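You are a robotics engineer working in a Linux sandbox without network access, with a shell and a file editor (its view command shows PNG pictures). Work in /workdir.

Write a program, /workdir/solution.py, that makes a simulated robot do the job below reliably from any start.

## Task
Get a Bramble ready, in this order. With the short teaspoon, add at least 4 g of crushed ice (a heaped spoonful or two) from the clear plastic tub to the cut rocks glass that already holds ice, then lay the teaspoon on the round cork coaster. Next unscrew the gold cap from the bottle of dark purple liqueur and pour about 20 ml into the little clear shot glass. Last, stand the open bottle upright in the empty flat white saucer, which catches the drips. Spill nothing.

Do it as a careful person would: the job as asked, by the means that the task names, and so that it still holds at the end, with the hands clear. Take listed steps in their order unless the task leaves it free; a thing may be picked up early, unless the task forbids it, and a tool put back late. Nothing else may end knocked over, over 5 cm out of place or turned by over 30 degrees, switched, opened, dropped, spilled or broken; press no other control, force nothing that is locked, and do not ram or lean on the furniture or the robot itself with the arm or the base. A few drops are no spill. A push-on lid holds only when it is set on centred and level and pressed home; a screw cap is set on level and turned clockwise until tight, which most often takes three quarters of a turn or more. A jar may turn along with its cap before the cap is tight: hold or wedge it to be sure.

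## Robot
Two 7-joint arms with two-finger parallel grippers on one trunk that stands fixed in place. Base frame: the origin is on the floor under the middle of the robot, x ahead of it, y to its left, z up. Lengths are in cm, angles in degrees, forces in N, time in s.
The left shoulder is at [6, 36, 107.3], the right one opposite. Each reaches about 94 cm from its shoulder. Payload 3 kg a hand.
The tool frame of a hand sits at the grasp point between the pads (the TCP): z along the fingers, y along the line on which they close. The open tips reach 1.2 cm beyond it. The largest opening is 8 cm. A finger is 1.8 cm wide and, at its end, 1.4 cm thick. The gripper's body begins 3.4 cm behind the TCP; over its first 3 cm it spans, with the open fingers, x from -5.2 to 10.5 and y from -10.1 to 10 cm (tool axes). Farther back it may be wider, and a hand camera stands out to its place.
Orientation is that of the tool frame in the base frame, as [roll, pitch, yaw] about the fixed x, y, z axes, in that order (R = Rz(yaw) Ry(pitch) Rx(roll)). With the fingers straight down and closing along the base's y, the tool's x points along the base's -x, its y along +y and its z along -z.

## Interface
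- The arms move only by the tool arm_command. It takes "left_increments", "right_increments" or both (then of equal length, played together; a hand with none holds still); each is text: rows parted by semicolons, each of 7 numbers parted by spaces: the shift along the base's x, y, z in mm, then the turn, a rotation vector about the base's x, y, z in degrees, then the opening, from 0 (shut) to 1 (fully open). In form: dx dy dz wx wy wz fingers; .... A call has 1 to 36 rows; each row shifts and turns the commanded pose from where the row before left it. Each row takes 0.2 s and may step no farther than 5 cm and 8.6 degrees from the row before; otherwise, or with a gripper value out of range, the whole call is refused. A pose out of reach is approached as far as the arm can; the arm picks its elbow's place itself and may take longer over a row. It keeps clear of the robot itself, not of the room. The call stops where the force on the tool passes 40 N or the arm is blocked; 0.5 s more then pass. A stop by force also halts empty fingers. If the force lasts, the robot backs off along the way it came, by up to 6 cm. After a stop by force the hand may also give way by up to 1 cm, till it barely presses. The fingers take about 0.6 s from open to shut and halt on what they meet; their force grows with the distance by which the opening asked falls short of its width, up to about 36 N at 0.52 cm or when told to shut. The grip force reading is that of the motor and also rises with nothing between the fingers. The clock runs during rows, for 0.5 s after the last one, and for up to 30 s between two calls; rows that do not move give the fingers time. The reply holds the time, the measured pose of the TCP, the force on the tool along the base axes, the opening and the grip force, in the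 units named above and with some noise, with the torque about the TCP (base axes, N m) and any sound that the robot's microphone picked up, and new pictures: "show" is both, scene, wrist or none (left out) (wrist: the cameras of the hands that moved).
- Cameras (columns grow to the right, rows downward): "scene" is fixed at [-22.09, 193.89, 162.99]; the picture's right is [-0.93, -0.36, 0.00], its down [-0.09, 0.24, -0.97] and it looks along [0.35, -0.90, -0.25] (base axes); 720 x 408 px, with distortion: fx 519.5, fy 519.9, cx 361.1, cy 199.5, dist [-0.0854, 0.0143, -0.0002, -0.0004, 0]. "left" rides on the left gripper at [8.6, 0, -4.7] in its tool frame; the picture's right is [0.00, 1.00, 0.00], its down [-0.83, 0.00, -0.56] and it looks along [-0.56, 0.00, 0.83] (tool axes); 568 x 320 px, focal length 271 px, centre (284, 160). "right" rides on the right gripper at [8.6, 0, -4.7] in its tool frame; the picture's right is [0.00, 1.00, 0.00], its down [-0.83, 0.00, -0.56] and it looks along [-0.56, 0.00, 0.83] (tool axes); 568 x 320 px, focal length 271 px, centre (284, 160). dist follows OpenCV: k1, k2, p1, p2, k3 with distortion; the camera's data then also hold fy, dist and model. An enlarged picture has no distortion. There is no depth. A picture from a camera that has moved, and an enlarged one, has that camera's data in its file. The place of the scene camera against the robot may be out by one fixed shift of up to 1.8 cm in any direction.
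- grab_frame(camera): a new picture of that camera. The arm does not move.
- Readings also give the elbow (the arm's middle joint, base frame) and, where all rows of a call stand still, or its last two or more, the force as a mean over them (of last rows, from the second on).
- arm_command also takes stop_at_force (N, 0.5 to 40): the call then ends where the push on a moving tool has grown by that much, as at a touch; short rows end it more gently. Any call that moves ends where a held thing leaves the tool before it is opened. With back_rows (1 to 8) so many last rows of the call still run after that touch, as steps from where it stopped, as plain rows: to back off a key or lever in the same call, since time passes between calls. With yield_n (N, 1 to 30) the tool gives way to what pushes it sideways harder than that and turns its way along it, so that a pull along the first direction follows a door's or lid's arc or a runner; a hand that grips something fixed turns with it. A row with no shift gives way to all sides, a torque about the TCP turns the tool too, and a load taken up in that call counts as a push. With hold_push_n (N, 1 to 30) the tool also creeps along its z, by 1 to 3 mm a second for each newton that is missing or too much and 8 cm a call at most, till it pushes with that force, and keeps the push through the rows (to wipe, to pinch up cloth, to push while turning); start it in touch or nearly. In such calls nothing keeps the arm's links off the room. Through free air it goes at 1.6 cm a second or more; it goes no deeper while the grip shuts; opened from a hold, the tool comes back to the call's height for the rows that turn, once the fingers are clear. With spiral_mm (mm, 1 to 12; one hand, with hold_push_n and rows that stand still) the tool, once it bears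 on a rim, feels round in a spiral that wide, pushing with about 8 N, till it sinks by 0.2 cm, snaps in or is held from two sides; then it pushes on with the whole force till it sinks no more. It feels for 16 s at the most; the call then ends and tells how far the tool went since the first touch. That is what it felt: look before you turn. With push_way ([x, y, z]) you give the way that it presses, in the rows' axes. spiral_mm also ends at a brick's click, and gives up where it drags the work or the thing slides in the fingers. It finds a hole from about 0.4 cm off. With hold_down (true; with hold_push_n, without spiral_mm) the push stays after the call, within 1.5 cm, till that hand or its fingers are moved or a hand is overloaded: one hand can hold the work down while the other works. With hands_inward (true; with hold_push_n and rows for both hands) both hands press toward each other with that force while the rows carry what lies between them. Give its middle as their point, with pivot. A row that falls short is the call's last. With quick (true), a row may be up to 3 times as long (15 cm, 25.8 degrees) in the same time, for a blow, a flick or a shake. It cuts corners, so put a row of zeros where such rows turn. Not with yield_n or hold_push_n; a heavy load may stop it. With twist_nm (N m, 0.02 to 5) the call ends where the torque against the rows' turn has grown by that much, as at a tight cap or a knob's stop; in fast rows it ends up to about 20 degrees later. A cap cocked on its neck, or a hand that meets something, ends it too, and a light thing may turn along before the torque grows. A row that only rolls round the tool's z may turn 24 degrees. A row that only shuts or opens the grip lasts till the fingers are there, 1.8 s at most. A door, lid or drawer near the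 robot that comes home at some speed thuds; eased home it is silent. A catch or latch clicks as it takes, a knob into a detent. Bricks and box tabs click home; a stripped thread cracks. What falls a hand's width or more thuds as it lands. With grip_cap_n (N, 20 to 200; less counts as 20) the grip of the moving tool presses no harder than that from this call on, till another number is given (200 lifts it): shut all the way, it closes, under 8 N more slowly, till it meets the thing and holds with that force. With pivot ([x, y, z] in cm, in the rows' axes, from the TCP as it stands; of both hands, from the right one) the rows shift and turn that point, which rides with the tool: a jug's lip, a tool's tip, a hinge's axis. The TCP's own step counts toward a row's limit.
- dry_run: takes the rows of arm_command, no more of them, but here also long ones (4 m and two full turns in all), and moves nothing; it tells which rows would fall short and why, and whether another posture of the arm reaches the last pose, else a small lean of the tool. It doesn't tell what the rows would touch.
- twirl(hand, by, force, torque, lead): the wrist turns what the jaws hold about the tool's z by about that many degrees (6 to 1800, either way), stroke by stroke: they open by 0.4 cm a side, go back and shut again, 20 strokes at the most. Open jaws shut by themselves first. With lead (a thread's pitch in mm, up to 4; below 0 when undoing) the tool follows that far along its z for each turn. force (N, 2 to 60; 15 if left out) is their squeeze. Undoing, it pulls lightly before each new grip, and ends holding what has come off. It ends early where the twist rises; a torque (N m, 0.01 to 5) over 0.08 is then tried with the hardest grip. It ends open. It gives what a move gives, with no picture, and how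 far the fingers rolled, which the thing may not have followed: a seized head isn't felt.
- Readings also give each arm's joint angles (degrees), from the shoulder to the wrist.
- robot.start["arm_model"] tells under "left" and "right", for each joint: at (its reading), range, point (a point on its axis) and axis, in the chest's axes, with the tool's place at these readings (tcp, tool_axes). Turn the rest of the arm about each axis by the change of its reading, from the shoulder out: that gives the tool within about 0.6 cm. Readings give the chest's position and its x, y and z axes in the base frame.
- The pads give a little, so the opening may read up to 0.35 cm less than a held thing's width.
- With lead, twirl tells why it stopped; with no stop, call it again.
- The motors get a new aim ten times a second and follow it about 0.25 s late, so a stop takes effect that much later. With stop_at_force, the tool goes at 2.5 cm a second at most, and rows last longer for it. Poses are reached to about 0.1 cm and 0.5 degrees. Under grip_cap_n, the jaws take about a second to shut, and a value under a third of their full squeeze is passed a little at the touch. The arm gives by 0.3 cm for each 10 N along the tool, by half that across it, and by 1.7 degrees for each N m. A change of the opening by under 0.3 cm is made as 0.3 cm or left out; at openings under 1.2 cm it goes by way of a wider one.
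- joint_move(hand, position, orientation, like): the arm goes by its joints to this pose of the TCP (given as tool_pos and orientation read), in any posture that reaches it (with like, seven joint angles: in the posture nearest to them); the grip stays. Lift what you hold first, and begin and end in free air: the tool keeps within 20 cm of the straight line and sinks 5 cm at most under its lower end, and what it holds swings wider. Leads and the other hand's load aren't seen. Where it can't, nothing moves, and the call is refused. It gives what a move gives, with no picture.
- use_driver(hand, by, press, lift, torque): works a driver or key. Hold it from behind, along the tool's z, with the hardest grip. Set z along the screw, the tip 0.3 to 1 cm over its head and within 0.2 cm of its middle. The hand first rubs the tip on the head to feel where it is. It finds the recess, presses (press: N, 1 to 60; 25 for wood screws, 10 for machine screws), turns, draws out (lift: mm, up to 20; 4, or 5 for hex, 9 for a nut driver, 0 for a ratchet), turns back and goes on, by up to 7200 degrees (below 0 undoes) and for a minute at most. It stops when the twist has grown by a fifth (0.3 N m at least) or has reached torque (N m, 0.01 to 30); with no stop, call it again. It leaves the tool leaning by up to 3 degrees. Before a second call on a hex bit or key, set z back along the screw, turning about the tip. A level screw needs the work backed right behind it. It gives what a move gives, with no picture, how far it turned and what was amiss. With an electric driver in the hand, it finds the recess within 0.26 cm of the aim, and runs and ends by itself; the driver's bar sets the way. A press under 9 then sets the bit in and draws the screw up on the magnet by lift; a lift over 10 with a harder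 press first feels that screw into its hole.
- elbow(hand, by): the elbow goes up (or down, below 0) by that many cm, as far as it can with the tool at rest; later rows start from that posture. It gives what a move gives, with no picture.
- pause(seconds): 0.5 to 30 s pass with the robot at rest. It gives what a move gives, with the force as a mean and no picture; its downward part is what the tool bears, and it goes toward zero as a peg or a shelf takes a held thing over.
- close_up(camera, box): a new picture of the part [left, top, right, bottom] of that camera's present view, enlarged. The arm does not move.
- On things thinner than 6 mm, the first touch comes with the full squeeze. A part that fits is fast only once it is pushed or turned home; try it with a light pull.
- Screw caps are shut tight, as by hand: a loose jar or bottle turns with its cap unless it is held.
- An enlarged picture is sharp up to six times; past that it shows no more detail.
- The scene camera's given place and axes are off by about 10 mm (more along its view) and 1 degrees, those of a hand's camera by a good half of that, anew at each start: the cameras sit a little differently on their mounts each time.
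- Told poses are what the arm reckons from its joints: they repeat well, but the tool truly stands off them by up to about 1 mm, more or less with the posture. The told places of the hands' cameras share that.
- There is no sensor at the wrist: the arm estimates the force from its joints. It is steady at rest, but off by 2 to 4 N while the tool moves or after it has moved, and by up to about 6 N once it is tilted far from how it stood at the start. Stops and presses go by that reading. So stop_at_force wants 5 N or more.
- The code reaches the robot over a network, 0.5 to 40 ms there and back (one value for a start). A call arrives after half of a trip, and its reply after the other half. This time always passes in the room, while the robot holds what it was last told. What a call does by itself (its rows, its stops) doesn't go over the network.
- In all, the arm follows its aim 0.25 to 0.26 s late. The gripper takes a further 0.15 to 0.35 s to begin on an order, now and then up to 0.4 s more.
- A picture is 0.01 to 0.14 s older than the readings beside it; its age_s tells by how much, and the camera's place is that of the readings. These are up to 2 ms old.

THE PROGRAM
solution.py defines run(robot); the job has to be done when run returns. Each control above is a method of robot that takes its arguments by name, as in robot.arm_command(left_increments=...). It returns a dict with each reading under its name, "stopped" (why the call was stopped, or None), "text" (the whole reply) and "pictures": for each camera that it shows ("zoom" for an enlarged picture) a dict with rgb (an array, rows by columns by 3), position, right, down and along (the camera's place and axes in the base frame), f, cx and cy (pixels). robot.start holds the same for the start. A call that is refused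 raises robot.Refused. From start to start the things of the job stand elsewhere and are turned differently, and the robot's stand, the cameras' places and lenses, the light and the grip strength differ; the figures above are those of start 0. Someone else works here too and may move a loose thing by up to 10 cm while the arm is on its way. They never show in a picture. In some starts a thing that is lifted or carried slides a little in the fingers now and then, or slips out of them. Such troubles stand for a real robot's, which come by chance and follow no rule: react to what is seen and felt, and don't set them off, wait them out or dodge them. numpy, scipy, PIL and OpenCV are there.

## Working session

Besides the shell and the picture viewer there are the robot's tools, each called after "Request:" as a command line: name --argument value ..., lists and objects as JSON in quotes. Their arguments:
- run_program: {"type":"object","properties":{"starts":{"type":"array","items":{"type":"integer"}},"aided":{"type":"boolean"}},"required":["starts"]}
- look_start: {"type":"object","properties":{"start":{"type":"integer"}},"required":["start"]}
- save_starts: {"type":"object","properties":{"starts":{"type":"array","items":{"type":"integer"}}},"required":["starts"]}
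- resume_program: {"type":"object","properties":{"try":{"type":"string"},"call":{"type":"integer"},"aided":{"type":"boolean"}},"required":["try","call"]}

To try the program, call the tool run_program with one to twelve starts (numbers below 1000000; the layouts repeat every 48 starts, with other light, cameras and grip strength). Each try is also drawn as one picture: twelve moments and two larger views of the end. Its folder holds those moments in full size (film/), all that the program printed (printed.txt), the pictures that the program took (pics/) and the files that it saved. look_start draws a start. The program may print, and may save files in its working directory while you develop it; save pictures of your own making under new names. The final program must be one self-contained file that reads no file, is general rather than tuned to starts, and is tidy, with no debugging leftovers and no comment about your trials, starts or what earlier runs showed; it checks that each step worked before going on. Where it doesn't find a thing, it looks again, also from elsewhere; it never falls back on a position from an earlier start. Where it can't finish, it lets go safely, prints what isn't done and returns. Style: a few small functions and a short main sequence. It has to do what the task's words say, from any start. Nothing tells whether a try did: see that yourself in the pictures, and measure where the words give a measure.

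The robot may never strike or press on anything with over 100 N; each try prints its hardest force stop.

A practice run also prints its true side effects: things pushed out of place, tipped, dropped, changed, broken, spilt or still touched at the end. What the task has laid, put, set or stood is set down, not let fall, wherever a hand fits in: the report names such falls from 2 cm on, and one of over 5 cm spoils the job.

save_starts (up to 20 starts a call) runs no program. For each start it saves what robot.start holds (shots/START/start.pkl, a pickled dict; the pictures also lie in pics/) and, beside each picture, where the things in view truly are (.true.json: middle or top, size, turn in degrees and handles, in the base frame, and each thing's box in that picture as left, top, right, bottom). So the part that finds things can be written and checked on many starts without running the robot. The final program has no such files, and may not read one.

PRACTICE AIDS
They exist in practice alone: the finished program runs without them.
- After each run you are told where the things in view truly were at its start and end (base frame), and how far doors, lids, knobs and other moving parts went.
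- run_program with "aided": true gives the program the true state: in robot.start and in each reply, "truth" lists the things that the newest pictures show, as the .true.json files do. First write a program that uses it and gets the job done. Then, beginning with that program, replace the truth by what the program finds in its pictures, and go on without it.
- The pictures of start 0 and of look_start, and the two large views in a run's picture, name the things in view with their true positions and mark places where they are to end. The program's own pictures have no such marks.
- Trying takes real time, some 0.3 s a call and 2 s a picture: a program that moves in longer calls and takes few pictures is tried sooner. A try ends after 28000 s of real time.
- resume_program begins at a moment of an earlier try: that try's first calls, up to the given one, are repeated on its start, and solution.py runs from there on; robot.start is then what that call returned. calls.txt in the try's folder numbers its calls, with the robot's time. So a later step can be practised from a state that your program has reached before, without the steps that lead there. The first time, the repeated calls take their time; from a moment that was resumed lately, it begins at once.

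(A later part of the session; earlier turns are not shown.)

```bash
cd /workdir && cat dev/p1_motion.py
```

```text
"""Get a Bramble ready: spoon ice into the rocks glass, then pour a shot of liqueur.

Lengths are in cm and angles in degrees, in the base frame. A pose is (position, axes),
a path is a list of poses, and a thing's place on the counter is (x, y, yaw).
"""
from contextlib import suppress
from itertools import product

import cv2
import numpy as np
from scipy.optimize import least_squares
from scipy.spatial.distance import cdist
from scipy.spatial.transform import Rotation

COUNTER = 90.0
TRAVEL_HEIGHT = 33.0
LEAST_BEND = 20.0
UP = np.array([0.0, 0.0, 1.0])
RANDOM = np.random.default_rng(0)

# Half length, half width, corner radius and height of each thing.
SHAPES = {
    "tub": (8.9, 6.3, 2.3, 8.6),
    "rocks glass": (4.1, 4.1, 4.1, 9.6),
    "teaspoon": (7.0, 1.45, 1.45, 1.4),
    "coaster": (5.0, 5.0, 5.0, 0.6),
    "bottle": (3.0, 3.0, 3.0, 22.6),
    "shot glass": (2.5, 2.5, 2.5, 6.0),
    "saucer": (6.8, 6.8, 6.8, 1.8),
    "cap": (1.55, 1.55, 1.55, 2.0),
}

# The hand camera's place and its right, down and along axes, in the tool frame.
CAMERA_PLACE = np.array([8.6, 0.0, -4.7])
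CAMERA_AXES = np.array([[0.0, 1.0, 0.0], [-0.827, 0.0, -0.562], [-0.562, 0.0, 0.827]])

# Balls (x, y, z, radius) in the tool frame that cover the gripper's body, camera and wrist.
HAND_BALLS = np.array(
    [(x, y, -4.5, 1.0) for x in (-0.9, 0.9) for y in np.linspace(-9.2, 9.2, 9)]
    + [(0, y, -7.6, 3.2 - abs(y) / 12) for y in np.linspace(-7.8, 7.8, 7)]
    + [(-3.6, 0, -5.6, 2.0), (8.4, 0, -5.6, 2.1), (5, 0, -7.5, 1.2), (5, 5, -13, 2.8)]
    + [(0, 0, z, 5.2) for z in (-13, -17, -21, -25)])

# Balls that cover the forearm: the share of the way from wrist to elbow, the offset along the wrist's axis, the radius.
FOREARM = np.array([(0, -8, 5.5), (0.25, -7, 4.5), (0, 0, 6), (0.25, 0, 7), (0.5, 0, 7.5), (0.75, 0, 7), (1, 0, 7)])
BARE_ARM = len(FOREARM) + len(HAND_BALLS)

# Balls that cover what is carried, about the middle of its foot.
LOAD_BALLS = {
    "teaspoon": np.array([(5.6, 0, 1.2, 1.3), (3.7, 0, 1.2, 1.3)] + [(x, 0, 1.1 + x / 8, 0.5) for x in range(-7, 3)]),
    "bottle": np.array([(0, 0, z, 3.0) for z in (3, 5.5, 8, 10.5, 12.5)] + [(0, 0, z, 1.45) for z in (17, 19, 21)]
                       + [(2.2 * np.cos(a), 2.2 * np.sin(a), 0.8, 0.9) for a in np.arange(8) * np.pi / 4]),
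    "cap": np.array([(0, 0, 1.0, 1.6)]),
}

# Elbow-up postures from which the inverse kinematics sets out, one for each way of the wrist.
POSTURES = np.array([(0, 10, 0, 100, j5, 70, j7) for j5 in (-100, 0, 100) for j7 in (-150, -45, 60)], float)


class Setback(Exception):
    """A step did not go as it should."""


class NoWay(Setback):
    """None of the paths in question is clear."""


# ---------------------------------------------------------------- geometry

def spin(axis, angle):
    return Rotation.from_rotvec(np.multiply.outer(angle, np.asarray(axis, float)), degrees=True).as_matrix()


def toward(heading):
    return np.array([np.cos(np.radians(heading)), np.sin(np.radians(heading)), 0.0])


def bearing(vector):
    return np.degrees(np.arctan2(vector[1], vector[0]))


def swing(a, b):
    """The smaller angle between two headings."""
    return abs((a - b + 180) % 360 - 180)


def over(place, height=0.0):
    return np.array([place[0], place[1], COUNTER + height])


def apart(a, b):
    return np.hypot(a[0] - b[0], a[1] - b[1])


def raised(pose, by):
    return pose[0] + by * UP, pose[1]


def placed(balls, position, axes):
    """Balls given in a frame's own axes, for one or many poses of that frame."""
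    centres = position[..., None, :] + balls[:, :3] @ np.swapaxes(axes, -1, -2)
    return np.concatenate([centres, np.broadcast_to(balls[:, 3:], (*centres.shape[:-1], 1))], -1)


def tool_axes(heading, lean):
    """The camera's side faces the heading; the fingers swing that way from straight down by lean."""
    return spin(UP, heading) @ spin((0, 1, 0), -lean) @ np.diag([1.0, -1.0, -1.0])


def view_pose(point, distance, heading, down):
    """The camera looks along the heading and down at the point, which shows clear of the fingers."""
    axes = tool_axes(heading + 180, down - 63)
    sight = np.cos(np.radians(down)) * toward(heading) - np.sin(np.radians(down)) * UP
    return point - distance * sight - axes @ CAMERA_PLACE, axes


def gaps(balls, blocks):
    """The distance from each ball to the nearest block. The tub and the rocks glass count by their walls only."""
    least = np.full(balls.shape[:-1], 99.0)
    for name, (x, y, yaw), (length, width, corner, height) in blocks:
        local = np.abs((balls[..., :2] - (x, y)) @ spin(UP, yaw)[:2, :2]) - (length - corner, width - corner)
        side = np.linalg.norm(np.maximum(local, 0), axis=-1) + np.minimum(local.max(-1), 0) - corner
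        top = balls[..., 2] - COUNTER - height
        if name in ("tub", "rocks glass"):
            side = np.maximum(side, -side - 0.8 + 0.1 * np.minimum(top, 0))
        gap = np.hypot(np.maximum(side, 0), np.maximum(top, 0)) + np.minimum(np.maximum(side, top), 0)
        least = np.minimum(least, gap - balls[..., 3])
    return least


# ---------------------------------------------------------------- the arms

class Linkage:
    """Kinematics of one arm, for many postures at once."""

    def __init__(self, start, name):
        model, chest = start["arm_model"][name], np.array(start["chest axes"])
        self.zero = np.array(model["at"])
        self.low, self.high = np.array(model["range"]).T
        self.low[3] = LEAST_BEND
        self.points = np.array(model["point"]) @ chest + start["chest position"]
        self.axes = np.array(model["axis"]) @ chest
        self.tcp = np.array(model["tcp"]) @ chest + start["chest position"]
        self.tool = Rotation.from_matrix((np.array(model["tool_axes"]) @ chest).T).as_matrix()

    def forward(self, q):
        """The tool's position and axes, the joints' points, and the Jacobian (30 cm weigh as a radian)."""
        turn, shift, points, axes = np.tile(np.eye(3), (len(q), 1, 1)), np.zeros((len(q), 3)), [], []
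        for j in range(7):
            points.append(turn @ self.points[j] + shift)
            axes.append(turn @ self.axes[j])
            turn = turn @ spin(self.axes[j], q[:, j] - self.zero[j])
            shift = points[j] - turn @ self.points[j]
        tcp, points, axes = turn @ self.tcp + shift, np.stack(points, 1), np.stack(axes, 1)
        jacobian = np.concatenate([np.cross(axes, tcp[:, None] - points) / 30, axes], 2).transpose(0, 2, 1)
        return tcp, turn @ self.tool, points, jacobian

    def solve(self, q, position, axes, rounds, power):
        """The postures near q that reach the poses, and whether they do.

        The elbow gives way to keep the joints from their limits: only near them if the power is high.
        """
        for left in range(rounds, -1, -1):
            tcp, tool, _, jacobian = self.forward(q)
            twist = Rotation.from_matrix(axes @ tool.transpose(0, 2, 1)).as_rotvec()
            error = np.concatenate([(position - tcp) / 30, twist], 1)[..., None]
            if left == 0:
                return q, np.linalg.norm(error[..., 0], axis=1) < 0.01
            drift = -0.3 * (left > 2) * ((2 * q - self.low - self.high) / (self.high - self.low))[..., None] ** power
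            back = jacobian.transpose(0, 2, 1)
            damped = jacobian @ back + 0.002 * np.eye(6)
            step = (drift + back @ np.linalg.solve(damped, error - jacobian @ drift))[..., 0]
            step /= np.maximum(1, np.abs(step).max(1, keepdims=True) / 0.4)
            q = np.clip(q + np.degrees(step), self.low, self.high)


class Arm:
    """One arm with its gripper and camera."""

    def __init__(self, bar, name):
        self.bar, self.name = bar, name
        self.linkage = Linkage(bar.robot.start, name)
        self.shoulder = self.linkage.points[0]
        self.opening = 1.0
        self.held, self.hold = None, None
        self.camera_error = np.zeros(6)

    def read(self, what):
        return np.array(self.bar.reading[f"{self.name}_{what}"], float)

    @property
    def other(self):
        return next(arm for arm in self.bar.arms if arm is not self)

    @property
    def pose(self):
        return self.read("tool_pos"), Rotation.from_euler("xyz", self.read("orientation"), degrees=True).as_matrix()

    @property
    def load_pose(self):
        position, axes = self.pose
        return position + axes @ self.hold[0], axes @ self.hold[1]

    @property
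    def load_place(self):
        position, axes = self.load_pose
        return position[0], position[1], bearing(axes[:, 0])

    @property
    def lost_load(self):
        return self.held is not None and self.read("width") < (5.3 if self.held == "bottle" else 0.07)

    def check_grip(self):
        if self.lost_load:
            raise Setback(f"the {self.held} has slipped out")

    def forget_load(self):
        """Record that the load has left the hand, and is on the counter below it."""
        self.bar.places[self.held], self.held = self.load_place, None

    def note_load(self, name, position, axes):
        """Record that the hand holds this thing, which has this pose now."""
        tcp, tool = self.pose
        self.held, self.hold = name, (tool.T @ (position - tcp), tool.T @ axes)
        self.bar.places.pop(name, None)

    def carrying(self, position, axes, point=(0, 0, 0)):
        """The tool's pose that gives the load these axes and brings a point of it to the position."""
        tool = axes @ self.hold[1].T
        return position - axes @ point - tool @ self.hold[0], tool

    def aloft(self, pose):
        """A pose at travelling height over this one, drawn in if it is far from the shoulder."""
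        position, axes = pose
        wrist = position - 20 * axes[:, 2]
        inward = max(0.0, apart(wrist, self.shoulder) - 64) * toward(bearing(self.shoulder - wrist))
        return over(position + inward, max(TRAVEL_HEIGHT, position[2] - COUNTER)), axes

    def riding(self):
        """Balls in the tool frame that cover the hand, the fingers and the load, in that order."""
        half = self.read("width") / 2
        fingers = [(0, side * (half + r - 0.3), z, r) for side in (-1, 1) for z, r in ((0.2, 1.0), (-2.0, 1.4))]
        load = placed(LOAD_BALLS[self.held], *self.hold) if self.held else np.zeros((0, 4))
        return np.concatenate([HAND_BALLS, fingers, load])

    def balls(self, q=None):
        """Balls that cover the forearm and all that rides on it, in these postures or the present one."""
        tcp, tool, points, jacobian = self.linkage.forward(self.read("joint angles")[None] if q is None else q)
        wrist, elbow = points[:, 5], points[:, 3]
        centres = wrist[:, None] + FOREARM[:, :2] @ np.stack([elbow - wrist, jacobian[:, 3:, 5]], 1)
        forearm = np.dstack([centres, np.broadcast_to(FOREARM[:, 2], centres.shape[:2])])
        return np.concatenate([forearm, placed(self.riding(), tcp, tool)], 1)

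    def strain(self, q, blocks, others):
        """How near postures come to a collision, a joint's limit or a singularity; inf if too near."""
        balls = self.balls(q)
        body = balls[:, :BARE_ARM]
        room = np.minimum(gaps(balls, blocks).min(1), (body[..., 2] - body[..., 3]).min(1) - COUNTER)
        elbowroom = (cdist(balls[..., :3].reshape(-1, 3), others[:, :3]) - others[:, 3]).min(1).reshape(len(q), -1)
        play = np.minimum(q - self.linkage.low, self.linkage.high - q).min(1)
        jacobian = self.linkage.forward(q)[3]
        agility = np.sqrt(np.abs(np.linalg.eigvalsh(jacobian @ jacobian.transpose(0, 2, 1))[:, 0]))
        ease = np.stack([room / 2.5, (elbowroom - balls[..., 3]).min(1) / 8, play / 30, agility / 0.3])
        return np.where(ease.min(0) > 0.12, (np.log(np.clip(ease, 0.1, 1)) ** 2).sum(0) + (q[:, 2] / 80) ** 4, np.inf)

    def least_strain(self, poses, skip):
        """The strain of the easiest posture for each of the poses."""
        positions, axes = (np.repeat([pose[part] for pose in poses], len(POSTURES), axis=0) for part in (0, 1))
        q, reached = self.linkage.solve(np.tile(POSTURES, (len(poses), 1)), positions, axes, 22, power=3)
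        strains = np.where(reached, self.strain(q, self.bar.blocks(skip), self.other.balls()[0]), np.inf)
        return strains.reshape(len(poses), -1).min(1)

    def rehearse(self, positions, axes, cost, jump, blocks, others):
        """Follow paths in thought: the cheapest one's index and its postures, or None if all fail."""
        here = self.read("joint angles")
        seeds = np.vstack([here, POSTURES]) if jump else here[None]
        index, q = np.repeat(np.arange(len(cost)), len(seeds)), np.tile(seeds, (len(cost), 1))
        cost = cost[index]
        if jump:
            q, reached = self.linkage.solve(q, positions[index, 0], axes[index, 0], 22, power=3)
            cost = cost + np.where(reached, np.abs(q - here).sum(1) / 1500 + (q[:, 2] / 150) ** 2, np.inf)
            for share in np.linspace(1, 0.125, 8):
                cost = cost + (0.5 if share == 1 else 0.05) * self.strain(here + share * (q - here), blocks, others)
        trail = q[:, None]
        for k in range(1, positions.shape[1]):
            shift = positions[:, k] - positions[:, k - 1]
            twist = Rotation.from_matrix(axes[:, k] @ axes[:, k - 1].transpose(0, 2, 1)).as_rotvec()
            steps = int(max(np.linalg.norm(shift, axis=1).max() / 4, np.linalg.norm(twist, axis=1).max() / 0.3)) + 1
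            for share in np.arange(1, steps + 1) / steps:
                clear = np.isfinite(cost)
                index, q, cost, trail = index[clear], q[clear], cost[clear], trail[clear]
                if not len(q):
                    return None
                turned = Rotation.from_rotvec(share * twist[index]).as_matrix() @ axes[index, k - 1]
                q, reached = self.linkage.solve(q, positions[index, k - 1] + share * shift[index], turned, 5, power=7)
                cost = cost + np.where(reached, self.strain(q, blocks, others), np.inf) * 2 / steps / positions.shape[1]
            trail = np.concatenate([trail, q[:, None]], 1)
        best = np.argmin(cost)
        return (index[best], trail[best]) if np.isfinite(cost[best]) else None

    def plan(self, paths, dislike=0.0, skip=(), jump=True, others=None):
        """Choose an easy, clear path of little dislike: its index and the postures along it, or None.

        With jump the arm goes by its joints to a pose above the path, else in a straight line.
        """
        if not paths:
            return None
        blocks, others = self.bar.blocks(skip), self.other.balls()[0] if others is None else others
        paths = [[self.aloft(path[0]) if jump else self.pose] + path for path in paths]
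        positions, axes = (np.array([[pose[part] for pose in path] for path in paths]) for part in (0, 1))
        room = gaps(placed(self.riding(), positions[:, 1:], axes[:, 1:]), blocks).min((1, 2))
        dislike = np.where(room > 0.3, dislike + np.maximum(0, 1 - room / 2.5) ** 2, np.inf)
        dislike += self.bar.variety * RANDOM.random(len(room))
        order, batch = np.argsort(dislike)[:np.isfinite(dislike).sum()], 50 if jump else 400
        for first in range(0, len(order), batch):
            some = order[first:first + batch]
            found = self.rehearse(positions[some], axes[some], dislike[some], jump, blocks, others)
            if found:
                return some[found[0]], found[1]
        return None

    def act(self, control, **arguments):
        """Use one of the robot's controls; returns why it stopped early, if it did."""
        self.bar.reading = getattr(self.bar.robot, control)(**arguments)
        return self.bar.reading["stopped"]

    def increments(self, rows):
        text = "; ".join(" ".join(f"{value:.3f}" for value in (*row, self.opening)) for row in rows)
        return {f"{self.name}_increments": text}

    def legs(self, path, start=None):
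        """The shift (mm) and turn that lead to each pose of the path in turn, from the start or the present pose."""
        return [np.r_[10 * (to[0] - at[0]), Rotation.from_matrix(to[1] @ at[1].T).as_rotvec(degrees=True)]
                for at, to in zip([start or self.pose] + path, path)]

    def can_follow(self, path):
        count = 36 // len(path)
        with suppress(self.bar.robot.Refused):
            reply = self.bar.robot.dry_run(**self.increments(np.repeat(self.legs(path), count, axis=0) / count))
            return "row " not in str(reply.get(f"{self.name} hand would fall short"))
        return False

    def play(self, rows, **stops):
        for first in range(0, len(rows), 36):
            if self.act("arm_command", **self.increments(rows[first:first + 36]), **stops):
                return self.bar.reading["stopped"]
        return None

    def follow(self, path, pace=4.0, **stops):
        """Go through the poses in straight lines, by pace cm a row at the most."""
        rows, (position, axes) = [], path[-1]
        for leg in self.legs(path):
            count = int(max(np.linalg.norm(leg[:3]) / 10 / pace, np.linalg.norm(leg[3:]) / min(8, 2 + 2 * pace))) + 1
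            rows += [leg / count] * count
        stopped = self.play(rows, **stops)
        if stopped or np.linalg.norm(self.pose[0] - position) > 0.8 or np.trace(axes @ self.pose[1].T) < 2.997:
            raise Setback(f"the {self.name} arm did not get there: {stopped or 'it fell short'}")

    def grip(self, opening):
        self.opening = opening
        self.play([np.zeros(6)])

    def rise(self):
        """Lift the tool toward travelling height, as far as it goes."""
        if self.pose[0][2] < COUNTER + TRAVEL_HEIGHT - 3:
            paths = [[raised(self.pose, lift), self.aloft(self.pose)] for lift in (12, 6, 1)]
            plan = next(self.straight_way(paths), None)
            with suppress(Setback):
                self.follow(paths[plan[0]] if plan else next(filter(self.can_follow, paths), paths[-1]))
            self.check_grip()

    def swing_over(self, pose, posture):
        """Go by the joints to a pose aloft, in stages if it is too wide a swing; returns whether the arm got there."""
        for count in (1, 3):
            stages = np.linspace(self.read("joint angles"), posture, count + 1)[1:]
            poses = [*zip(*self.linkage.forward(stages)[:2])][:-1] + [pose]
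            with suppress(self.bar.robot.Refused):
                for stage, (position, axes) in zip(stages, map(self.aloft, poses)):
                    self.act("joint_move", hand=self.name, position=position.tolist(), like=stage.tolist(),
                             orientation=Rotation.from_matrix(axes).as_euler("xyz", degrees=True).tolist())
                    self.check_grip()
                return True
        return False

    def reach(self, paths, dislike=0.0, skip=(), others=None):
        """Swing over to the first pose of the easiest clear path, and return that path's index."""
        self.rise()
        dislike = np.zeros(len(paths)) + dislike
        while plan := self.plan(paths, dislike, skip, True, others):
            index, trail = plan
            if self.swing_over(paths[index][0], trail[0]) and self.can_follow(paths[index]):
                self.follow(paths[index][:1])
                return index
            dislike[index] = np.inf
        raise NoWay(f"the {self.name} arm has no clear way")

    def straight_way(self, paths, dislike=0.0, skip=()):
        """The clear paths that the arm can follow from where it is, as plans, the easiest first."""
        dislike = np.zeros(len(paths)) + dislike
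        while plan := self.plan(paths, dislike, skip, jump=False):
            if self.can_follow(paths[plan[0]]):
                yield plan
            dislike[plan[0]] = np.inf

    def glide(self, paths, dislike=0.0, skip=(), pace=1.7):
        """Carry a load gently through the first two poses of the easiest clear path; return its index."""
        for index, _ in self.straight_way(paths, dislike, skip):
            self.follow(paths[index][:2], pace)
            return index
        raise NoWay(f"the {self.name} arm has no clear way")

    def park(self):
        """Wait high up on the arm's own side."""
        headings = np.sign(self.shoulder[1]) * np.array([35, 55, 15])
        paths = [[(over(self.shoulder + 42 * toward(way), 42), tool_axes(way + 180, 0))] for way in headings]
        self.reach(paths, [0, 0.3, 0.6])


class Bar:
    """The robot, and what it knows of the counter."""

    def __init__(self, robot):
        self.robot, self.reading = robot, robot.start
        self.arms = [Arm(self, "left"), Arm(self, "right")]
        self.places, self.variety = {}, 0.0
        self.edge, self.clutter = None, []
        self.ice_sites, self.spoonfuls, self.depth_poured = [], 0.0, 0.0

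    def blocks(self, skip=()):
        return self.clutter + [(name, place, SHAPES[name]) for name, place in self.places.items() if name not in skip]

    def arm_for(self, name, point):
        """The arm that holds the thing, else the one nearer to the point."""
        return min(self.arms, key=lambda arm: (arm.held != name, apart(arm.shoulder, point)))

    def spot(self, along, depth):
        """The point so far to the right along the counter's front edge, and so far in from it."""
        return over(self.edge) + along * toward(self.edge[2] - 90) + depth * toward(self.edge[2])

    def along_and_depth(self, point):
        return [(over(point) - over(self.edge)) @ toward(self.edge[2] + turn) for turn in (-90, 0)]

    def fence(self, left, right):
        """Keep out of the bar tools at the back of the counter and whatever stands beyond these ends."""
        walls = [(0, 31 + 200, 1.0), (0, 34 + 200, 10.0), (0, 37 + 200, 19.0), (0, 52 + 200, 60.0),
                 (left - 200, 200, 7.0),
                 (right + 200, 200, 2.5), (right + 203, 200, 7.0), (right + 200, 22 + 200, 16.0)]
        self.clutter = [("clutter", (*self.spot(along, depth)[:2], self.edge[2]), (200, 200, 0, height))
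                        for along, depth, height in walls]

    def free_spots(self, near, radius, margin):
        """Points on the open counter near a point, with this much room all round."""
        along, _ = self.along_and_depth(near)
        spots = np.array([self.spot(along + shift, depth)
                          for shift, depth in product(np.arange(-radius, radius, 3), np.arange(margin + 1, 30, 3))])
        solids = [("solid", place, shape) for _, place, shape in self.blocks()]
        room = gaps(np.column_stack([spots, np.zeros(len(spots))]), solids)
        return list(spots[room > margin])
```

```bash
cd /workdir && cat dev/p2_camera.py dev/p2c_looks.py
```

```text
# ---------------------------------------------------------------- pictures

class Picture:
    """A picture from a hand's camera, and the way from points in the room to its pixels."""

    def __init__(self, arm, data):
        self.arm, (self.tcp, self.tool) = arm, arm.pose
        self.rgb, self.focal, self.middle = data["rgb"], data["f"], np.array([data["cx"], data["cy"]])
        self.told = np.array(data["position"]), np.array([data["right"], data["down"], data["along"]])
        self.in_front = np.vstack([placed(each.riding()[len(HAND_BALLS):], *each.pose) for each in (arm, arm.other)])

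    def camera(self, error=None):
        """The camera's place and axes, corrected for how it truly sits on its mount."""
        error = self.arm.camera_error if error is None else error
        return self.told[0] + self.tool @ error[:3], self.told[1] @ spin(self.tool @ error[3:], 1.0).T

    def pixels(self, points, error=None):
        position, axes = self.camera(error)
        seen = (points - position) @ axes.T
        return self.middle + self.focal * seen[..., :2] / np.maximum(seen[..., 2:], 0.1)

    def unhidden(self):
        """An image that is 0 where fingers or a load may hide the counter, and 1 elsewhere."""
        (position, axes), image = self.camera(), np.ones(self.rgb.shape[:2], np.float32)
        depths = (self.in_front[:, :3] - position) @ axes[2]
        for pixel, radius, depth in zip(self.pixels(self.in_front[:, :3]), self.in_front[:, 3], depths):
            if depth > radius:
                cv2.circle(image, pixel.astype(int).tolist(), int(1.1 * self.focal * radius / depth), 0, -1)
        return image

    def sample(self, points, image=None):
        """The colours at a grid of points; NaN outside the picture."""
        image = self.rgb.astype(np.float32) if image is None else image
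        return cv2.remap(image, np.float32(self.pixels(points)), None, cv2.INTER_LINEAR, borderValue=(np.nan,) * 3)


def snapshot(arm):
    return Picture(arm, arm.bar.robot.grab_frame(camera=arm.name)["pictures"][arm.name])


def close_up(arm, point, radius):
    """An enlarged picture of a ball about the point, or None if the point is out of view."""
    lens = arm.bar.robot.start["pictures"][arm.name]
    position, axes = arm.pose
    seen = CAMERA_AXES @ (axes.T @ (point - position) - CAMERA_PLACE)
    size, scale = np.array(lens["rgb"].shape[1::-1]), lens["f"] / max(seen[2], 0.1)
    middle, reach = (lens["cx"], lens["cy"]) + scale * seen[:2], scale * radius
    if (middle < 0).any() or (middle > size).any():
        return None
    box = [*np.maximum(middle - reach, 0), *np.minimum(middle + reach, size - 1)]
    return Picture(arm, arm.bar.robot.close_up(camera=arm.name, box=[int(side) for side in box])["pictures"]["zoom"])


def grid(centre, first, second, half_sizes, step):
    """Points on a plane, in rows along the first direction and columns along the second."""
    a, b = (np.arange(-round(half / step), round(half / step) + 1) * step for half in half_sizes)
    return centre + a[:, None, None] * first + b[None, :, None] * second


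def clear_sight(arm, pose, point, name, others=None):
    """Whether neither a thing nor the other arm hides the point from the camera at this pose of the tool."""
    line = np.column_stack([np.linspace(point, pose[0] + pose[1] @ CAMERA_PLACE, 20), np.linspace(2, 0.5, 20)])
    others = arm.other.balls()[0, :BARE_ARM] if others is None else others
    tall = [block for block in arm.bar.blocks([name]) if block[2][3] > 2]
    return gaps(line, tall).min() > 0 and (cdist(line[:, :3], others[:, :3]) - others[:, 3] - line[:, 3:]).min() > 0


def look_at(arm, point, name, distances, downs=(70, 50, 35, 25), avoid=None):
    """Bring the camera to where it has a free view of the point, and not along the heading to avoid."""
    views = [view for view in product(distances, range(0, 360, 30), downs)
             if clear_sight(arm, view_pose(point, *view), point, name)]
    dislike = [distance / 25 - down / 70 + (avoid is not None and swing(heading, avoid) < 50)
               for distance, heading, down in views]
    return views[arm.reach([[view_pose(point, *view)] for view in views], dislike)][1]


# ---------------------------------------------------------------- finding things

UNSEEN = ("unseen", (0, 0, 0), (300, 300, 0, SHAPES["bottle"][3]))


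def overview(arm, point, heading):
    """A picture of the counter about the point, from well above and along about this heading."""
    views = list(product((44, 54, 66), (0, -15, 15, -35, 35), (62, 50, 40)))
    arm.reach([[view_pose(point, distance, heading + turn, down)] for distance, turn, down in views],
              [distance / 25 + abs(turn) / 30 - down / 30 for distance, turn, down in views])
    return snapshot(arm)


def find_counter(bar):
    """Find the tub, and the counter's front edge before it; returns the pictures that show them."""
    pictures = [snapshot(arm) for arm in bar.arms]
    for heading, arm in product((0, -35, 35, None), bar.arms):
        tub, score = locate(pictures, "tub", (62, 0, 0), (30, 66), step=1.2)
        if score > FAINTLY:
            inward = min(tub[2] - 90, tub[2] + 90, key=lambda way: swing(way, bearing(tub)))
            guess = (*(over(tub) - 23 * toward(inward))[:2], inward)
            bar.edge, _ = locate(pictures, "counter", guess, (7, 0), turn=25, step=0.8)
            bar.places["tub"] = tub
            return pictures
        if heading is None:
            raise Setback("the tub is not to be found")
        pictures = [pictures[-1], overview(arm, over(arm.shoulder / 2 + 62 * toward(heading)), heading)]


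def survey(bar):
    """Look the counter over with both cameras, and note where everything stands."""
    bar.places, bar.clutter = {}, [UNSEEN]
    pictures = find_counter(bar)
    bar.fence(-200, 200)
    bar.clutter.append(UNSEEN)
    for arm, views in zip(bar.arms, (((20, -70), (8, 0), (5, 70)), ((35, 70), (50, 0), (66, -60)))):
        for along, turn in views:
            with suppress(Setback):
                pictures.append(overview(arm, bar.spot(along, 14), bar.edge[2] + turn))
        arm.park()

    def search(name):
        return locate(pictures, name, (*bar.spot(25, 17)[:2], bar.edge[2]), (17, 60), step=0.9)

    landmarks = [(name, search(name)[0], 0) for name in ("coaster", "saucer", "shot glass")]
    calibrate(bar, pictures, landmarks + [("tub", bar.places["tub"], 0), ("cap", search("bottle")[0], 20.6)])
    bar.edge, _ = locate(pictures, "counter", bar.edge, (3, 0), turn=5)
    found = {name: search(name) for name in ("rocks glass", "coaster", "bottle", "shot glass", "saucer")}
    found["tub"] = locate(pictures, "tub", bar.places["tub"], (3, 3), turn=10)
    bar.places = {name: place for name, (place, _) in found.items()}
    bar.places["teaspoon"] = (*bar.spot(3, 7)[:2], 0)
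    alongs = [bar.along_and_depth(place)[0] for place in bar.places.values()]
    board, score = locate(pictures, "lemon board", (*bar.spot(max(alongs) + 30, 13)[:2], bar.edge[2]), (6, 24), turn=5)
    bar.fence(min(alongs) - 25, bar.along_and_depth(board)[0] - 1 if score > CLEARLY else max(alongs) + 9)
    for name in [name for name, (_, score) in found.items() if score < CLEARLY] + ["teaspoon"]:
        find(bar, name)


def sight(picture, name, around=None):
    """Look for a thing about a place, or its last one, and note where it is; returns whether it was seen."""
    places, least = picture.arm.bar.places, {"teaspoon": 0.35, "tub": CLEARLY}.get(name, FAINTLY)
    around = around or places[name]
    place, score = locate([picture], name, around, (2, 1.5), turn=8)
    if score < 0.62:
        turn = 180 if name == "teaspoon" else 25
        rival, rival_score = locate([picture], name, around, (12, 12), turn, share=0.9)
        if rival_score > max(least + 0.07, score + 0.04 + 0.015 * apart(rival, around)):
            place, score = rival, rival_score
    if score > least:
        places[name] = place
    return score > least or score > least - 0.11 and apart(place, places[name]) < 0.6


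def find(bar, name, arm=None, looks=8):
    """The place of a thing: as this arm sees it, else from nearby, else from a sweep along the counter."""
    if arm and sight(snapshot(arm), name):
        return bar.places[name]
    last, heading = bar.places[name], None
    sweep = [(*bar.spot(bar.along_and_depth(last)[0] + shift, 14)[:2], last[2]) for shift in (0, -20, 20, -40, 40)]
    for guess, distances in [(last, (28, 38, 52, 66, 85)), *product([last, last, *sweep], [(42, 60, 85)])][:looks]:
        point = over(guess, SHAPES[name][3] / 2)
        for arm in sorted((arm for arm in bar.arms if not arm.held), key=lambda arm: apart(arm.shoulder, point)):
            with suppress(Setback):
                heading = look_at(arm, point, name, distances, avoid=heading)
                if sight(snapshot(arm), name, guess):
                    return bar.places[name]
                break
    raise Setback(f"the {name} is not to be found")


# ---------------------------------------------------------------- measuring

BOWL = np.array([4.65, 0.0, 1.2])
GLASS_FLOOR = 1.35
DEPTHS = np.arange(-0.2, 3.9, 0.04)


def ice_sites(arm):
    """Points on the ice in the tub's own axes, with their heights from two pictures taken side by side."""
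    look_at(arm, over(arm.bar.places["tub"], 4), "tub", distances=(26, 32), downs=(80, 70))
    tub = find(arm.bar, "tub", arm)
    pictures, (position, axes) = [close_up(arm, over(tub, 5), 11)], arm.pose
    arm.follow([(position + 5 * axes[:, 1], axes)])
    pictures.append(close_up(arm, over(tub, 5), 11))
    if None in pictures:
        raise Setback("the tub is out of view")
    heights, likeness = np.arange(1, 8, 0.2), []
    for height in heights:
        plane = grid(over(tub, height), toward(tub[2]), toward(tub[2] + 90), (8, 5.5), 0.1)
        a, b = (np.nan_to_num(picture.sample(plane).mean(2)) for picture in pictures)
        a, b = (image - cv2.GaussianBlur(image, (0, 0), 4) for image in (a, b))
        ab, aa, bb = cv2.split(cv2.GaussianBlur(np.dstack([a * b, a * a, b * b]), (0, 0), 7))
        likeness.append(ab / np.sqrt(aa * bb + 1))
    relief = heights[np.argmax(likeness, 0)]
    return [np.array([x, y, np.median(relief[70 + 10 * x:91 + 10 * x, 47 + 10 * y:64 + 10 * y])])
            for x, y in product((-4, -3, -2, 0, 2, 3, 4), (-2, 0, 2))]


def spoonfuls(arm):
    """How much the teaspoon's bowl glitters; a heap of ice adds about 1."""
    picture, (position, axes) = snapshot(arm), arm.load_pose
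    points = grid(position + axes @ BOWL, *axes.T[:2], (1.4, 0.8), 0.1)
    return np.nanmean(picture.sample(points, sparkle(picture.rgb, 0))) / 0.45


def wall_brightness(picture, glass):
    """The log brightness round the inside of the shot glass: rows from the bottom up, the near side in the middle."""
    around = ring(1, 0, 72) @ spin(UP, bearing(picture.camera()[0] - over(glass))).T
    wall = np.array([over(glass, GLASS_FLOOR + depth) + (1.6 + 0.13 * depth) * around for depth in DEPTHS])
    grey = cv2.GaussianBlur(picture.rgb.mean(2, dtype=np.float32), (0, 0), 1) + 10
    return np.log(np.nan_to_num(picture.sample(wall, grey) / np.median(grey), nan=1))


def liquid_depth(darkness):
    """The depth at which the dark liqueur's surface meets the wall, chiefly the near one; 0 if no liqueur shows."""
    aside = np.abs(np.linspace(-180, 180, darkness.shape[1]))
    steps = np.average(np.clip(darkness[:-8] - darkness[8:], -0.3, 0.3), 1, (aside <= 90) + 0.3 * (aside > 120))
    top = np.convolve(steps, np.hanning(7), "same").argmax()
    return max(0.0, DEPTHS[top + 4]) if steps[top] > 0.09 and darkness[top, aside < 60].mean() > 0.2 else 0.0


def millilitres(depth):
    return np.pi * depth * (1.6 + 0.065 * depth) ** 2
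```

```bash
cd /workdir && cat dev/p2b_vision.py; sed -n 280,345p runs/047_start101/calls.txt | cut -c1-220
```

```text
# ---------------------------------------------------------------- outlines

def ring(radius, height, count=24, half_angle=180):
    return np.array([radius * toward(angle) + height * UP for angle in np.linspace(-half_angle, half_angle, count + 1)])


def bowl(length, width, count, half_angle=160):
    """An egg shape about the middle of the teaspoon's bowl."""
    return [(4.75 + length * x, width * y * (1 - 0.13 * x), 1.1) for x, y, _ in ring(1, 0, count, half_angle)]


def line(start, end, count):
    return np.linspace(start, end, count + 1)


def sides(start, end, count):
    """A straight line and its mirror image on the other side of the x axis."""
    return [line(start, end, count) * (1, side, 1) for side in (-1, 1)]


def tub_rim(length, width):
    corner = (6.6, 4, 0) + ring(width - 4, 8.6, 3, 35) @ spin(UP, -45)
    return (sides((-7, width, 8.6), (7, width, 8.6), 7)
            + [line((x, -4.4, 8.6), (x, 4.4, 8.6), 5) for x in (-length, length)]
            + [corner * (x, y, 1) for x in (-1, 1) for y in (-1, 1)])


def outline(edges, blank=(), inside=(), outside=()):
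    """A thing's looks as strokes: lines that lie on edges, on none, on its own kind of surface, and beside that.

    The rows are each stroke's x, y and z, its direction, and its weights for edge and for surface.
    """
    return np.float32([(*(a + b) / 2, *(b - a) / 4, *weights)
                       for lines, weights in ((edges, (1, 0)), (blank, (-1, 0)), (inside, (0, 1)), (outside, (0, -1)))
                       for points in map(np.array, lines) for a, b in zip(points, points[1:])]).T


# The corner of an open finger's dark pad in the tool frame, and the edges (y, z) that lie about it.
FINGERTIP = np.array([0.9, 4.96, 0.97])
FINGER_EDGES = ([((0, -0.1), (0.06, -1.45))] * 2
                + [((0.5, -0.2), (0.56, -1.45)), ((-0.75, 0), (0.4, 0)), ((-0.75, -1.55), (-0.1, -1.55))])

CLEARLY, FAINTLY = 0.5, 0.42

# The x axis of a round thing points to the camera.
ROUND = ("rocks glass", "coaster", "bottle", "neck", "cap", "shot glass", "saucer")
IN_HAND = ("finger", "empty bowl", "neck", "cap")
OUTLINES = {
    "finger": outline([line((0, *a), (0, *b), 5) for a, b in FINGER_EDGES],
                      inside=[line((0, 0.25, -0.2), (0, 0.3, -1.3), 5)],
                      outside=[line((0, -0.25, -0.2), (0, -0.2, -1.3), 5)]),
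    "counter": outline([line((x, -75, z), (x, 30, z), 29) for x, z in ((0, 0), (31.3, 0.5))]),
    "lemon board": outline([line((-8, 0, z), (8, 0, z), 8) for z in (0, 2)]
                           + [line((x, -2, 2), (x, -12, 2), 5) for x in (-9, 9)],
                           inside=[line((-7, y, 2), (7, y, 2), 5) for y in (-1, -8)],
                           outside=[line((-7, 3, 0), (7, 3, 0), 8)]),
    "tub": outline(tub_rim(8.9, 6.3) + tub_rim(8.2, 5.6),
                   inside=sides((-5, 2, 3), (5, 2, 3), 6), outside=[ring(15, 3, 12)]),
    "rocks glass": outline([ring(4.0, 9.6, 28)],
                           inside=[ring(2.2, 2, 10), ring(2.5, 5, 12)], outside=[ring(5.5, 0, 8, 100)]),
    "teaspoon": outline([bowl(2.25, 1.42, 18), *sides((-6.8, 0.33, 0.2), (2, 0.3, 1.3), 7)],
                        blank=sides((-14, 0.33, 0.2), (-8, 0.33, 0.2), 5) + sides((8, 0.33, 0.2), (13, 0.33, 0.2), 3),
                        inside=[bowl(2.1, 1.25, 22, 100), line((-6.8, 0, 0.2), (2.5, 0, 1.3), 10)],
                        outside=[*sides((-9, 1.2, 0), (1, 1.9, 1), 6), bowl(3.9, 3, 12, 125)] * 2
                        + sides((0.9, 0.9, 1.1), (2, 0.9, 1.1), 5)),
    "empty bowl": outline([bowl(2.23, 1.405, 30), *sides((-1, 0.27, 0.95), (2, 0.21, 1.3), 6)],
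                          blank=[bowl(2.43, 1.6, 24, 150)], outside=[bowl(1.63, 0.91, 8)]),
    "coaster": outline([ring(5.0, 0.6, 28)], inside=[ring(3.8, 0.6, 10)], outside=[ring(6.5, 0.6, 10)]),
    "bottle": outline([*sides((0.9, 2.86, 1), (0.9, 2.86, 12.5), 9), *sides((-0.5, 2.76, 14.2), (-0.26, 1.48, 16.8), 5),
                       ring(2.95, 0.4, 6, 70), ring(1.5, 20.4, 8, 70), ring(1.45, 22.6, 10)],
                      inside=[ring(1.5, 20.4, 4, 70), ring(1.5, 22, 4, 70)]),
    "neck": outline([ring(1.15, 22.3, 16), ring(1.55, 20.4, 20), *sides((0, 1.15, 17.5), (0, 1.15, 22), 5)],
                    inside=[ring(1.45, 20.35, 24, 110)], outside=[ring(1.15, 21.4, 6, 80), ring(1.15, 19.3, 6, 80)]),
    "cap": outline([ring(1.5, 2, 16), *sides((0, 1.55, 0.2), (0, 1.55, 1.8), 3)], inside=[ring(1.4, 1, 8, 70)]),
    "shot glass": outline([ring(2.35, 6.0), *sides((0, 1.95, 1.3), (0, 2.45, 5.8), 3)]),
    "saucer": outline([ring(6.7, 1.7, 28)], inside=[ring(5.5, 1.5, 10)], outside=[ring(8.2, 1.5, 10)]),
}


def tensor(image, blur):
    """The structure tensor: its two parts that tell an edge's direction, and its strength."""
    dy, dx = np.gradient(cv2.GaussianBlur(np.log(image + np.float32(25)), (0, 0), max(0.6, blur / 2)), axis=(0, 1))
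    parts = np.dstack([(dx * dx - dy * dy).sum(2), 2 * (dx * dy).sum(2), (dx * dx + dy * dy).sum(2)])
    return cv2.GaussianBlur(parts, (0, 0), blur)


def sparkle(rgb, _):
    """How much each pixel's surroundings glitter like crushed ice, from 0 to 1."""
    a, b, strength = cv2.split(cv2.GaussianBlur(tensor(rgb, 1.0), (0, 0), 2.5))
    return np.clip((strength - 1.3 * np.hypot(a, b)) / (strength + 0.012) * 1.6, 0, 1)


def steeliness(rgb, blur):
    strength = cv2.GaussianBlur(tensor(rgb, 0.8)[..., 2], (0, 0), blur)
    return strength / (strength + 0.008) * (1 - yellowness(rgb, blur))


def yellowness(rgb, _):
    red, green, blue = cv2.split(np.log(cv2.GaussianBlur(rgb, (0, 0), 1) + np.float32(25)))
    yellow = np.minimum(red, green + 0.2) - blue
    return np.clip((yellow - np.median(yellow)) / 0.25, 0, 1)


def whiteness(rgb, _):
    darkest = cv2.GaussianBlur(rgb, (0, 0), 1).min(2).astype(np.float32)
    return np.clip(darkest / 100 - 1.1, 0, 1)


def lightness(rgb, _):
    return np.clip(np.log(cv2.GaussianBlur(rgb, (0, 0), 1).mean(2, dtype=np.float32) + 25) - 4.3, 0, 1)


SURFACES = {"finger": lightness, "teaspoon": steeliness, "saucer": whiteness,
            **dict.fromkeys(("lemon board", "coaster", "bottle", "neck", "cap"), yellowness)}


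def features(picture, name, blur):
    """Per pixel: the edge's doubled angle (about 1 long where it is clear), the thing's surface, and if it counts."""
    edges, surface = tensor(picture.rgb, blur), SURFACES.get(name, sparkle)(picture.rgb, blur)
    layers = np.dstack([edges[..., :2] / (edges[..., 2:] + np.float32(0.003 / blur)), surface, np.ones_like(surface)])
    return layers if name in IN_HAND else layers * picture.unhidden()[..., None]


def agreement(picture, layers, strokes, positions, axes):
    """For each pose of the strokes: the sum of how well they fit the picture, and the weight of those in view."""
    eye, camera = picture.camera()
    lens = np.array([[picture.focal, 0, picture.middle[0]], [0, picture.focal, picture.middle[1]], [0, 0, 1]]) @ camera
    turned = np.float32(lens @ axes).reshape(-1, 3)
    origins = np.float32((positions - eye) @ lens.T).reshape(-1, 1)
    x, y, depth = (turned @ strokes[:3] + origins).reshape(len(axes), 3, -1).swapaxes(0, 1)
    dx, dy, dz = (turned @ strokes[3:6]).reshape(len(axes), 3, -1).swapaxes(0, 1)
    x, y = x / np.maximum(depth, 0.1), y / np.maximum(depth, 0.1)
    dx, dy = dx - x * dz, dy - y * dz
    a, b, surface, shown = cv2.split(cv2.remap(layers, x, y, cv2.INTER_LINEAR))
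    aligned = (a * (dy * dy - dx * dx) - 2 * b * dx * dy) / (dx * dx + dy * dy + 1e-9)
    return aligned @ strokes[6] + surface @ strokes[7], shown @ np.maximum(strokes[6:], 0).sum(0)


def match(pictures, name, pose_at, spans, steps, share=0.6):
    """The parameters within the spans at which a thing's outline fits the pictures best, and how well (0 to 1).

    At least this share of the outline should be in view. The first step is in cm.
    Each round searches a finer grid about the best of the round before.
    """
    best, strokes = np.zeros((1, len(spans))), OUTLINES[name]
    spans, steps = np.array(spans, float), np.array(steps, float)
    for keep in (30, 2, 1):
        offsets = np.stack(np.meshgrid(*[np.arange(-n, n + 1) for n in np.round(spans / steps)]), -1)
        tried = (best + offsets.reshape(-1, 1, len(steps)) * steps).reshape(-1, len(steps))
        total = np.zeros((2, len(tried)))
        for picture in pictures:
            positions, axes = pose_at(tried)
            to_eye = picture.camera()[0] - positions
            if name in ROUND:
                axes = axes @ spin(UP, bearing((to_eye[:, None] @ axes)[:, 0].T))
            blur = 0.5 * steps[0] * picture.focal / np.linalg.norm(to_eye, axis=1).mean()
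            layers = features(picture, name, max(0.8, blur))
            for some in (slice(first, first + 2000) for first in range(0, len(tried), 2000)):
                total[:, some] += agreement(picture, layers, strokes, positions[some], axes[some])
        score = total[0] / np.maximum(total[1], share * np.maximum(strokes[6:], 0).sum() * min(len(pictures), 3))
        best, spans, steps = tried[np.argsort(-score)[:keep]], 0.67 * steps * (spans > 0), steps / 3
    return best[0], score.max()


def locate(pictures, name, around, spans, turn=180, step=0.6, height=0.0, share=0.6):
    """The place of a thing within the spans along and across the yaw of a place, and how well it fits."""
    def pose_at(params):
        return over(around, height) + params[:, :2] @ spin(UP, around[2]).T[:2], spin(UP, around[2] + params[:, 2])

    lever = np.abs(OUTLINES[name][:2, OUTLINES[name][6] > 0]).max()
    turn = 0 if name in ROUND else min(turn, 90) if name == "tub" else turn
    best, score = match(pictures, name, pose_at, (*spans, turn), (step, step, 75 * step / lever), share)
    return (*pose_at(best[None])[0][0, :2], around[2] + best[2]), score


def shifted(pictures, name, position, axes, spans, step):
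    """Where an outline expected at this pose truly is, within the spans along its axes, and how well it fits."""
    def pose_at(params):
        return position + params @ axes.T, np.tile(axes, (len(params), 1, 1))

    shift, score = match(pictures, name, pose_at, spans, [step] * 3)
    return position + axes @ shift, score


def refit(holder, pictures, name, spine, spans):
    """Allow for a load that has slid along its spine and pivoted between the pads, within the spans."""
    def pose_at(params):
        tool = holder.pose[1] @ spin((0, 1, 0), params[:, 1])
        offsets = holder.hold[0] + params[:, :1] * (holder.hold[1] @ spine) + params[:, 2:] * (0, 1, 0)
        return holder.pose[0] + (tool @ offsets[..., None])[..., 0], tool @ holder.hold[1]

    near, far = (match(pictures, name, pose_at, (*limits, 0.2), (0.15, min(2, limits[1] / 8), 0.1))
                 for limits in ((0.3, 2), spans))
    best, score = far if far[1] > near[1] + 0.02 else near
    if score < 0.33:
        raise Setback(f"the {holder.held} does not sit well in the fingers")
    if score > FAINTLY:
        holder.note_load(holder.held, *(part[0] for part in pose_at(best[None])))


def calibrate(bar, pictures, landmarks):
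    """Work out how the cameras sit on their mounts, so that all pictures agree on the fingertips and the landmarks."""
    sightings = []
    for picture, side in product(pictures, (-1, 1)):
        tip = picture.tcp + picture.tool @ (FINGERTIP * (1, side, 1))
        found, _ = shifted([picture], "finger", tip, picture.tool * (1, side, 1), (0, 1.8, 1.8), 0.1)
        sightings.append((picture, -1, tip, picture.pixels(found)))
    for (index, (name, place, height)), picture in product(enumerate(landmarks), pictures):
        found, score = locate([picture], name, place, (2.5, 2.5), turn=0, step=0.5, height=height)
        level = height + OUTLINES[name][2, 0]
        if score > 0.5:
            sightings.append((picture, index, over(place, level), picture.pixels(over(found, level))))

    def misses(values):
        errors = dict(zip(bar.arms, values[:12].reshape(2, 6)))
        shifts = np.pad(values[12:].reshape(-1, 2), ((0, 1), (0, 1)))
        return np.concatenate([picture.pixels(point + shifts[index], errors[picture.arm]) - pixel
                               for picture, index, point, pixel in sightings] + [values[:12]])

    fitted = least_squares(misses, np.zeros(12 + 2 * len(landmarks)), loss="soft_l1", f_scale=0.6).x
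    for arm, error in zip(bar.arms, fitted[:12].reshape(2, 6)):
        arm.camera_error = error
280 370.9 s arm_command
281 370.9 s grab_frame
282 373.3 s arm_command
283 373.3 s grab_frame
284 374.5 s arm_command
285 378.6 s arm_command
286 403.0 s twirl
287 405.1 s arm_command
288 406.0 s dry_run
289 412.1 s arm_command
290 413.2 s arm_command
291 417.3 s arm_command
292 418.5 s arm_command
293 421.4 s arm_command
294 422.7 s arm_command
295 422.7 s grab_frame
296 423.0 s dry_run
297 425.2 s arm_command
298 427.0 s joint_move
299 427.0 s dry_run
300 427.7 s arm_command
301 432.2 s joint_move
302 432.3 s dry_run
303 433.4 s arm_command
304 433.4 s grab_frame
305 433.6 s dry_run
306 435.0 s arm_command
307 438.4 s joint_move
308 438.4 s dry_run
309 439.1 s arm_command
310 440.0 s dry_run
311 448.4 s arm_command
312 452.9 s joint_move
313 452.9 s dry_run
314 454.8 s arm_command
315 454.8 s grab_frame
316 455.9 s arm_command
317 455.9 s dry_run
318 457.2 s arm_command
319 460.5 s joint_move
320 460.5 s dry_run
321 462.0 s arm_command
322 464.9 s arm_command
323 465.9 s joint_move
324 465.9 s dry_run
325 466.6 s arm_command
326 467.4 s joint_move
327 467.4 s dry_run
328 468.1 s arm_command
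329 471.7 s joint_move
330 471.7 s dry_run
331 473.0 s arm_command
332 473.0 s grab_frame
333 473.4 s dry_run
334 474.7 s arm_command
335 477.3 s joint_move
336 477.3 s dry_run
337 478.1 s arm_command
338 478.9 s dry_run
339 483.4 s arm_command
340 487.8 s joint_move
341 487.8 s dry_run
342 489.7 s arm_command
343 489.7 s grab_frame
344 490.1 s close_up
345 490.1 s dry_run
```

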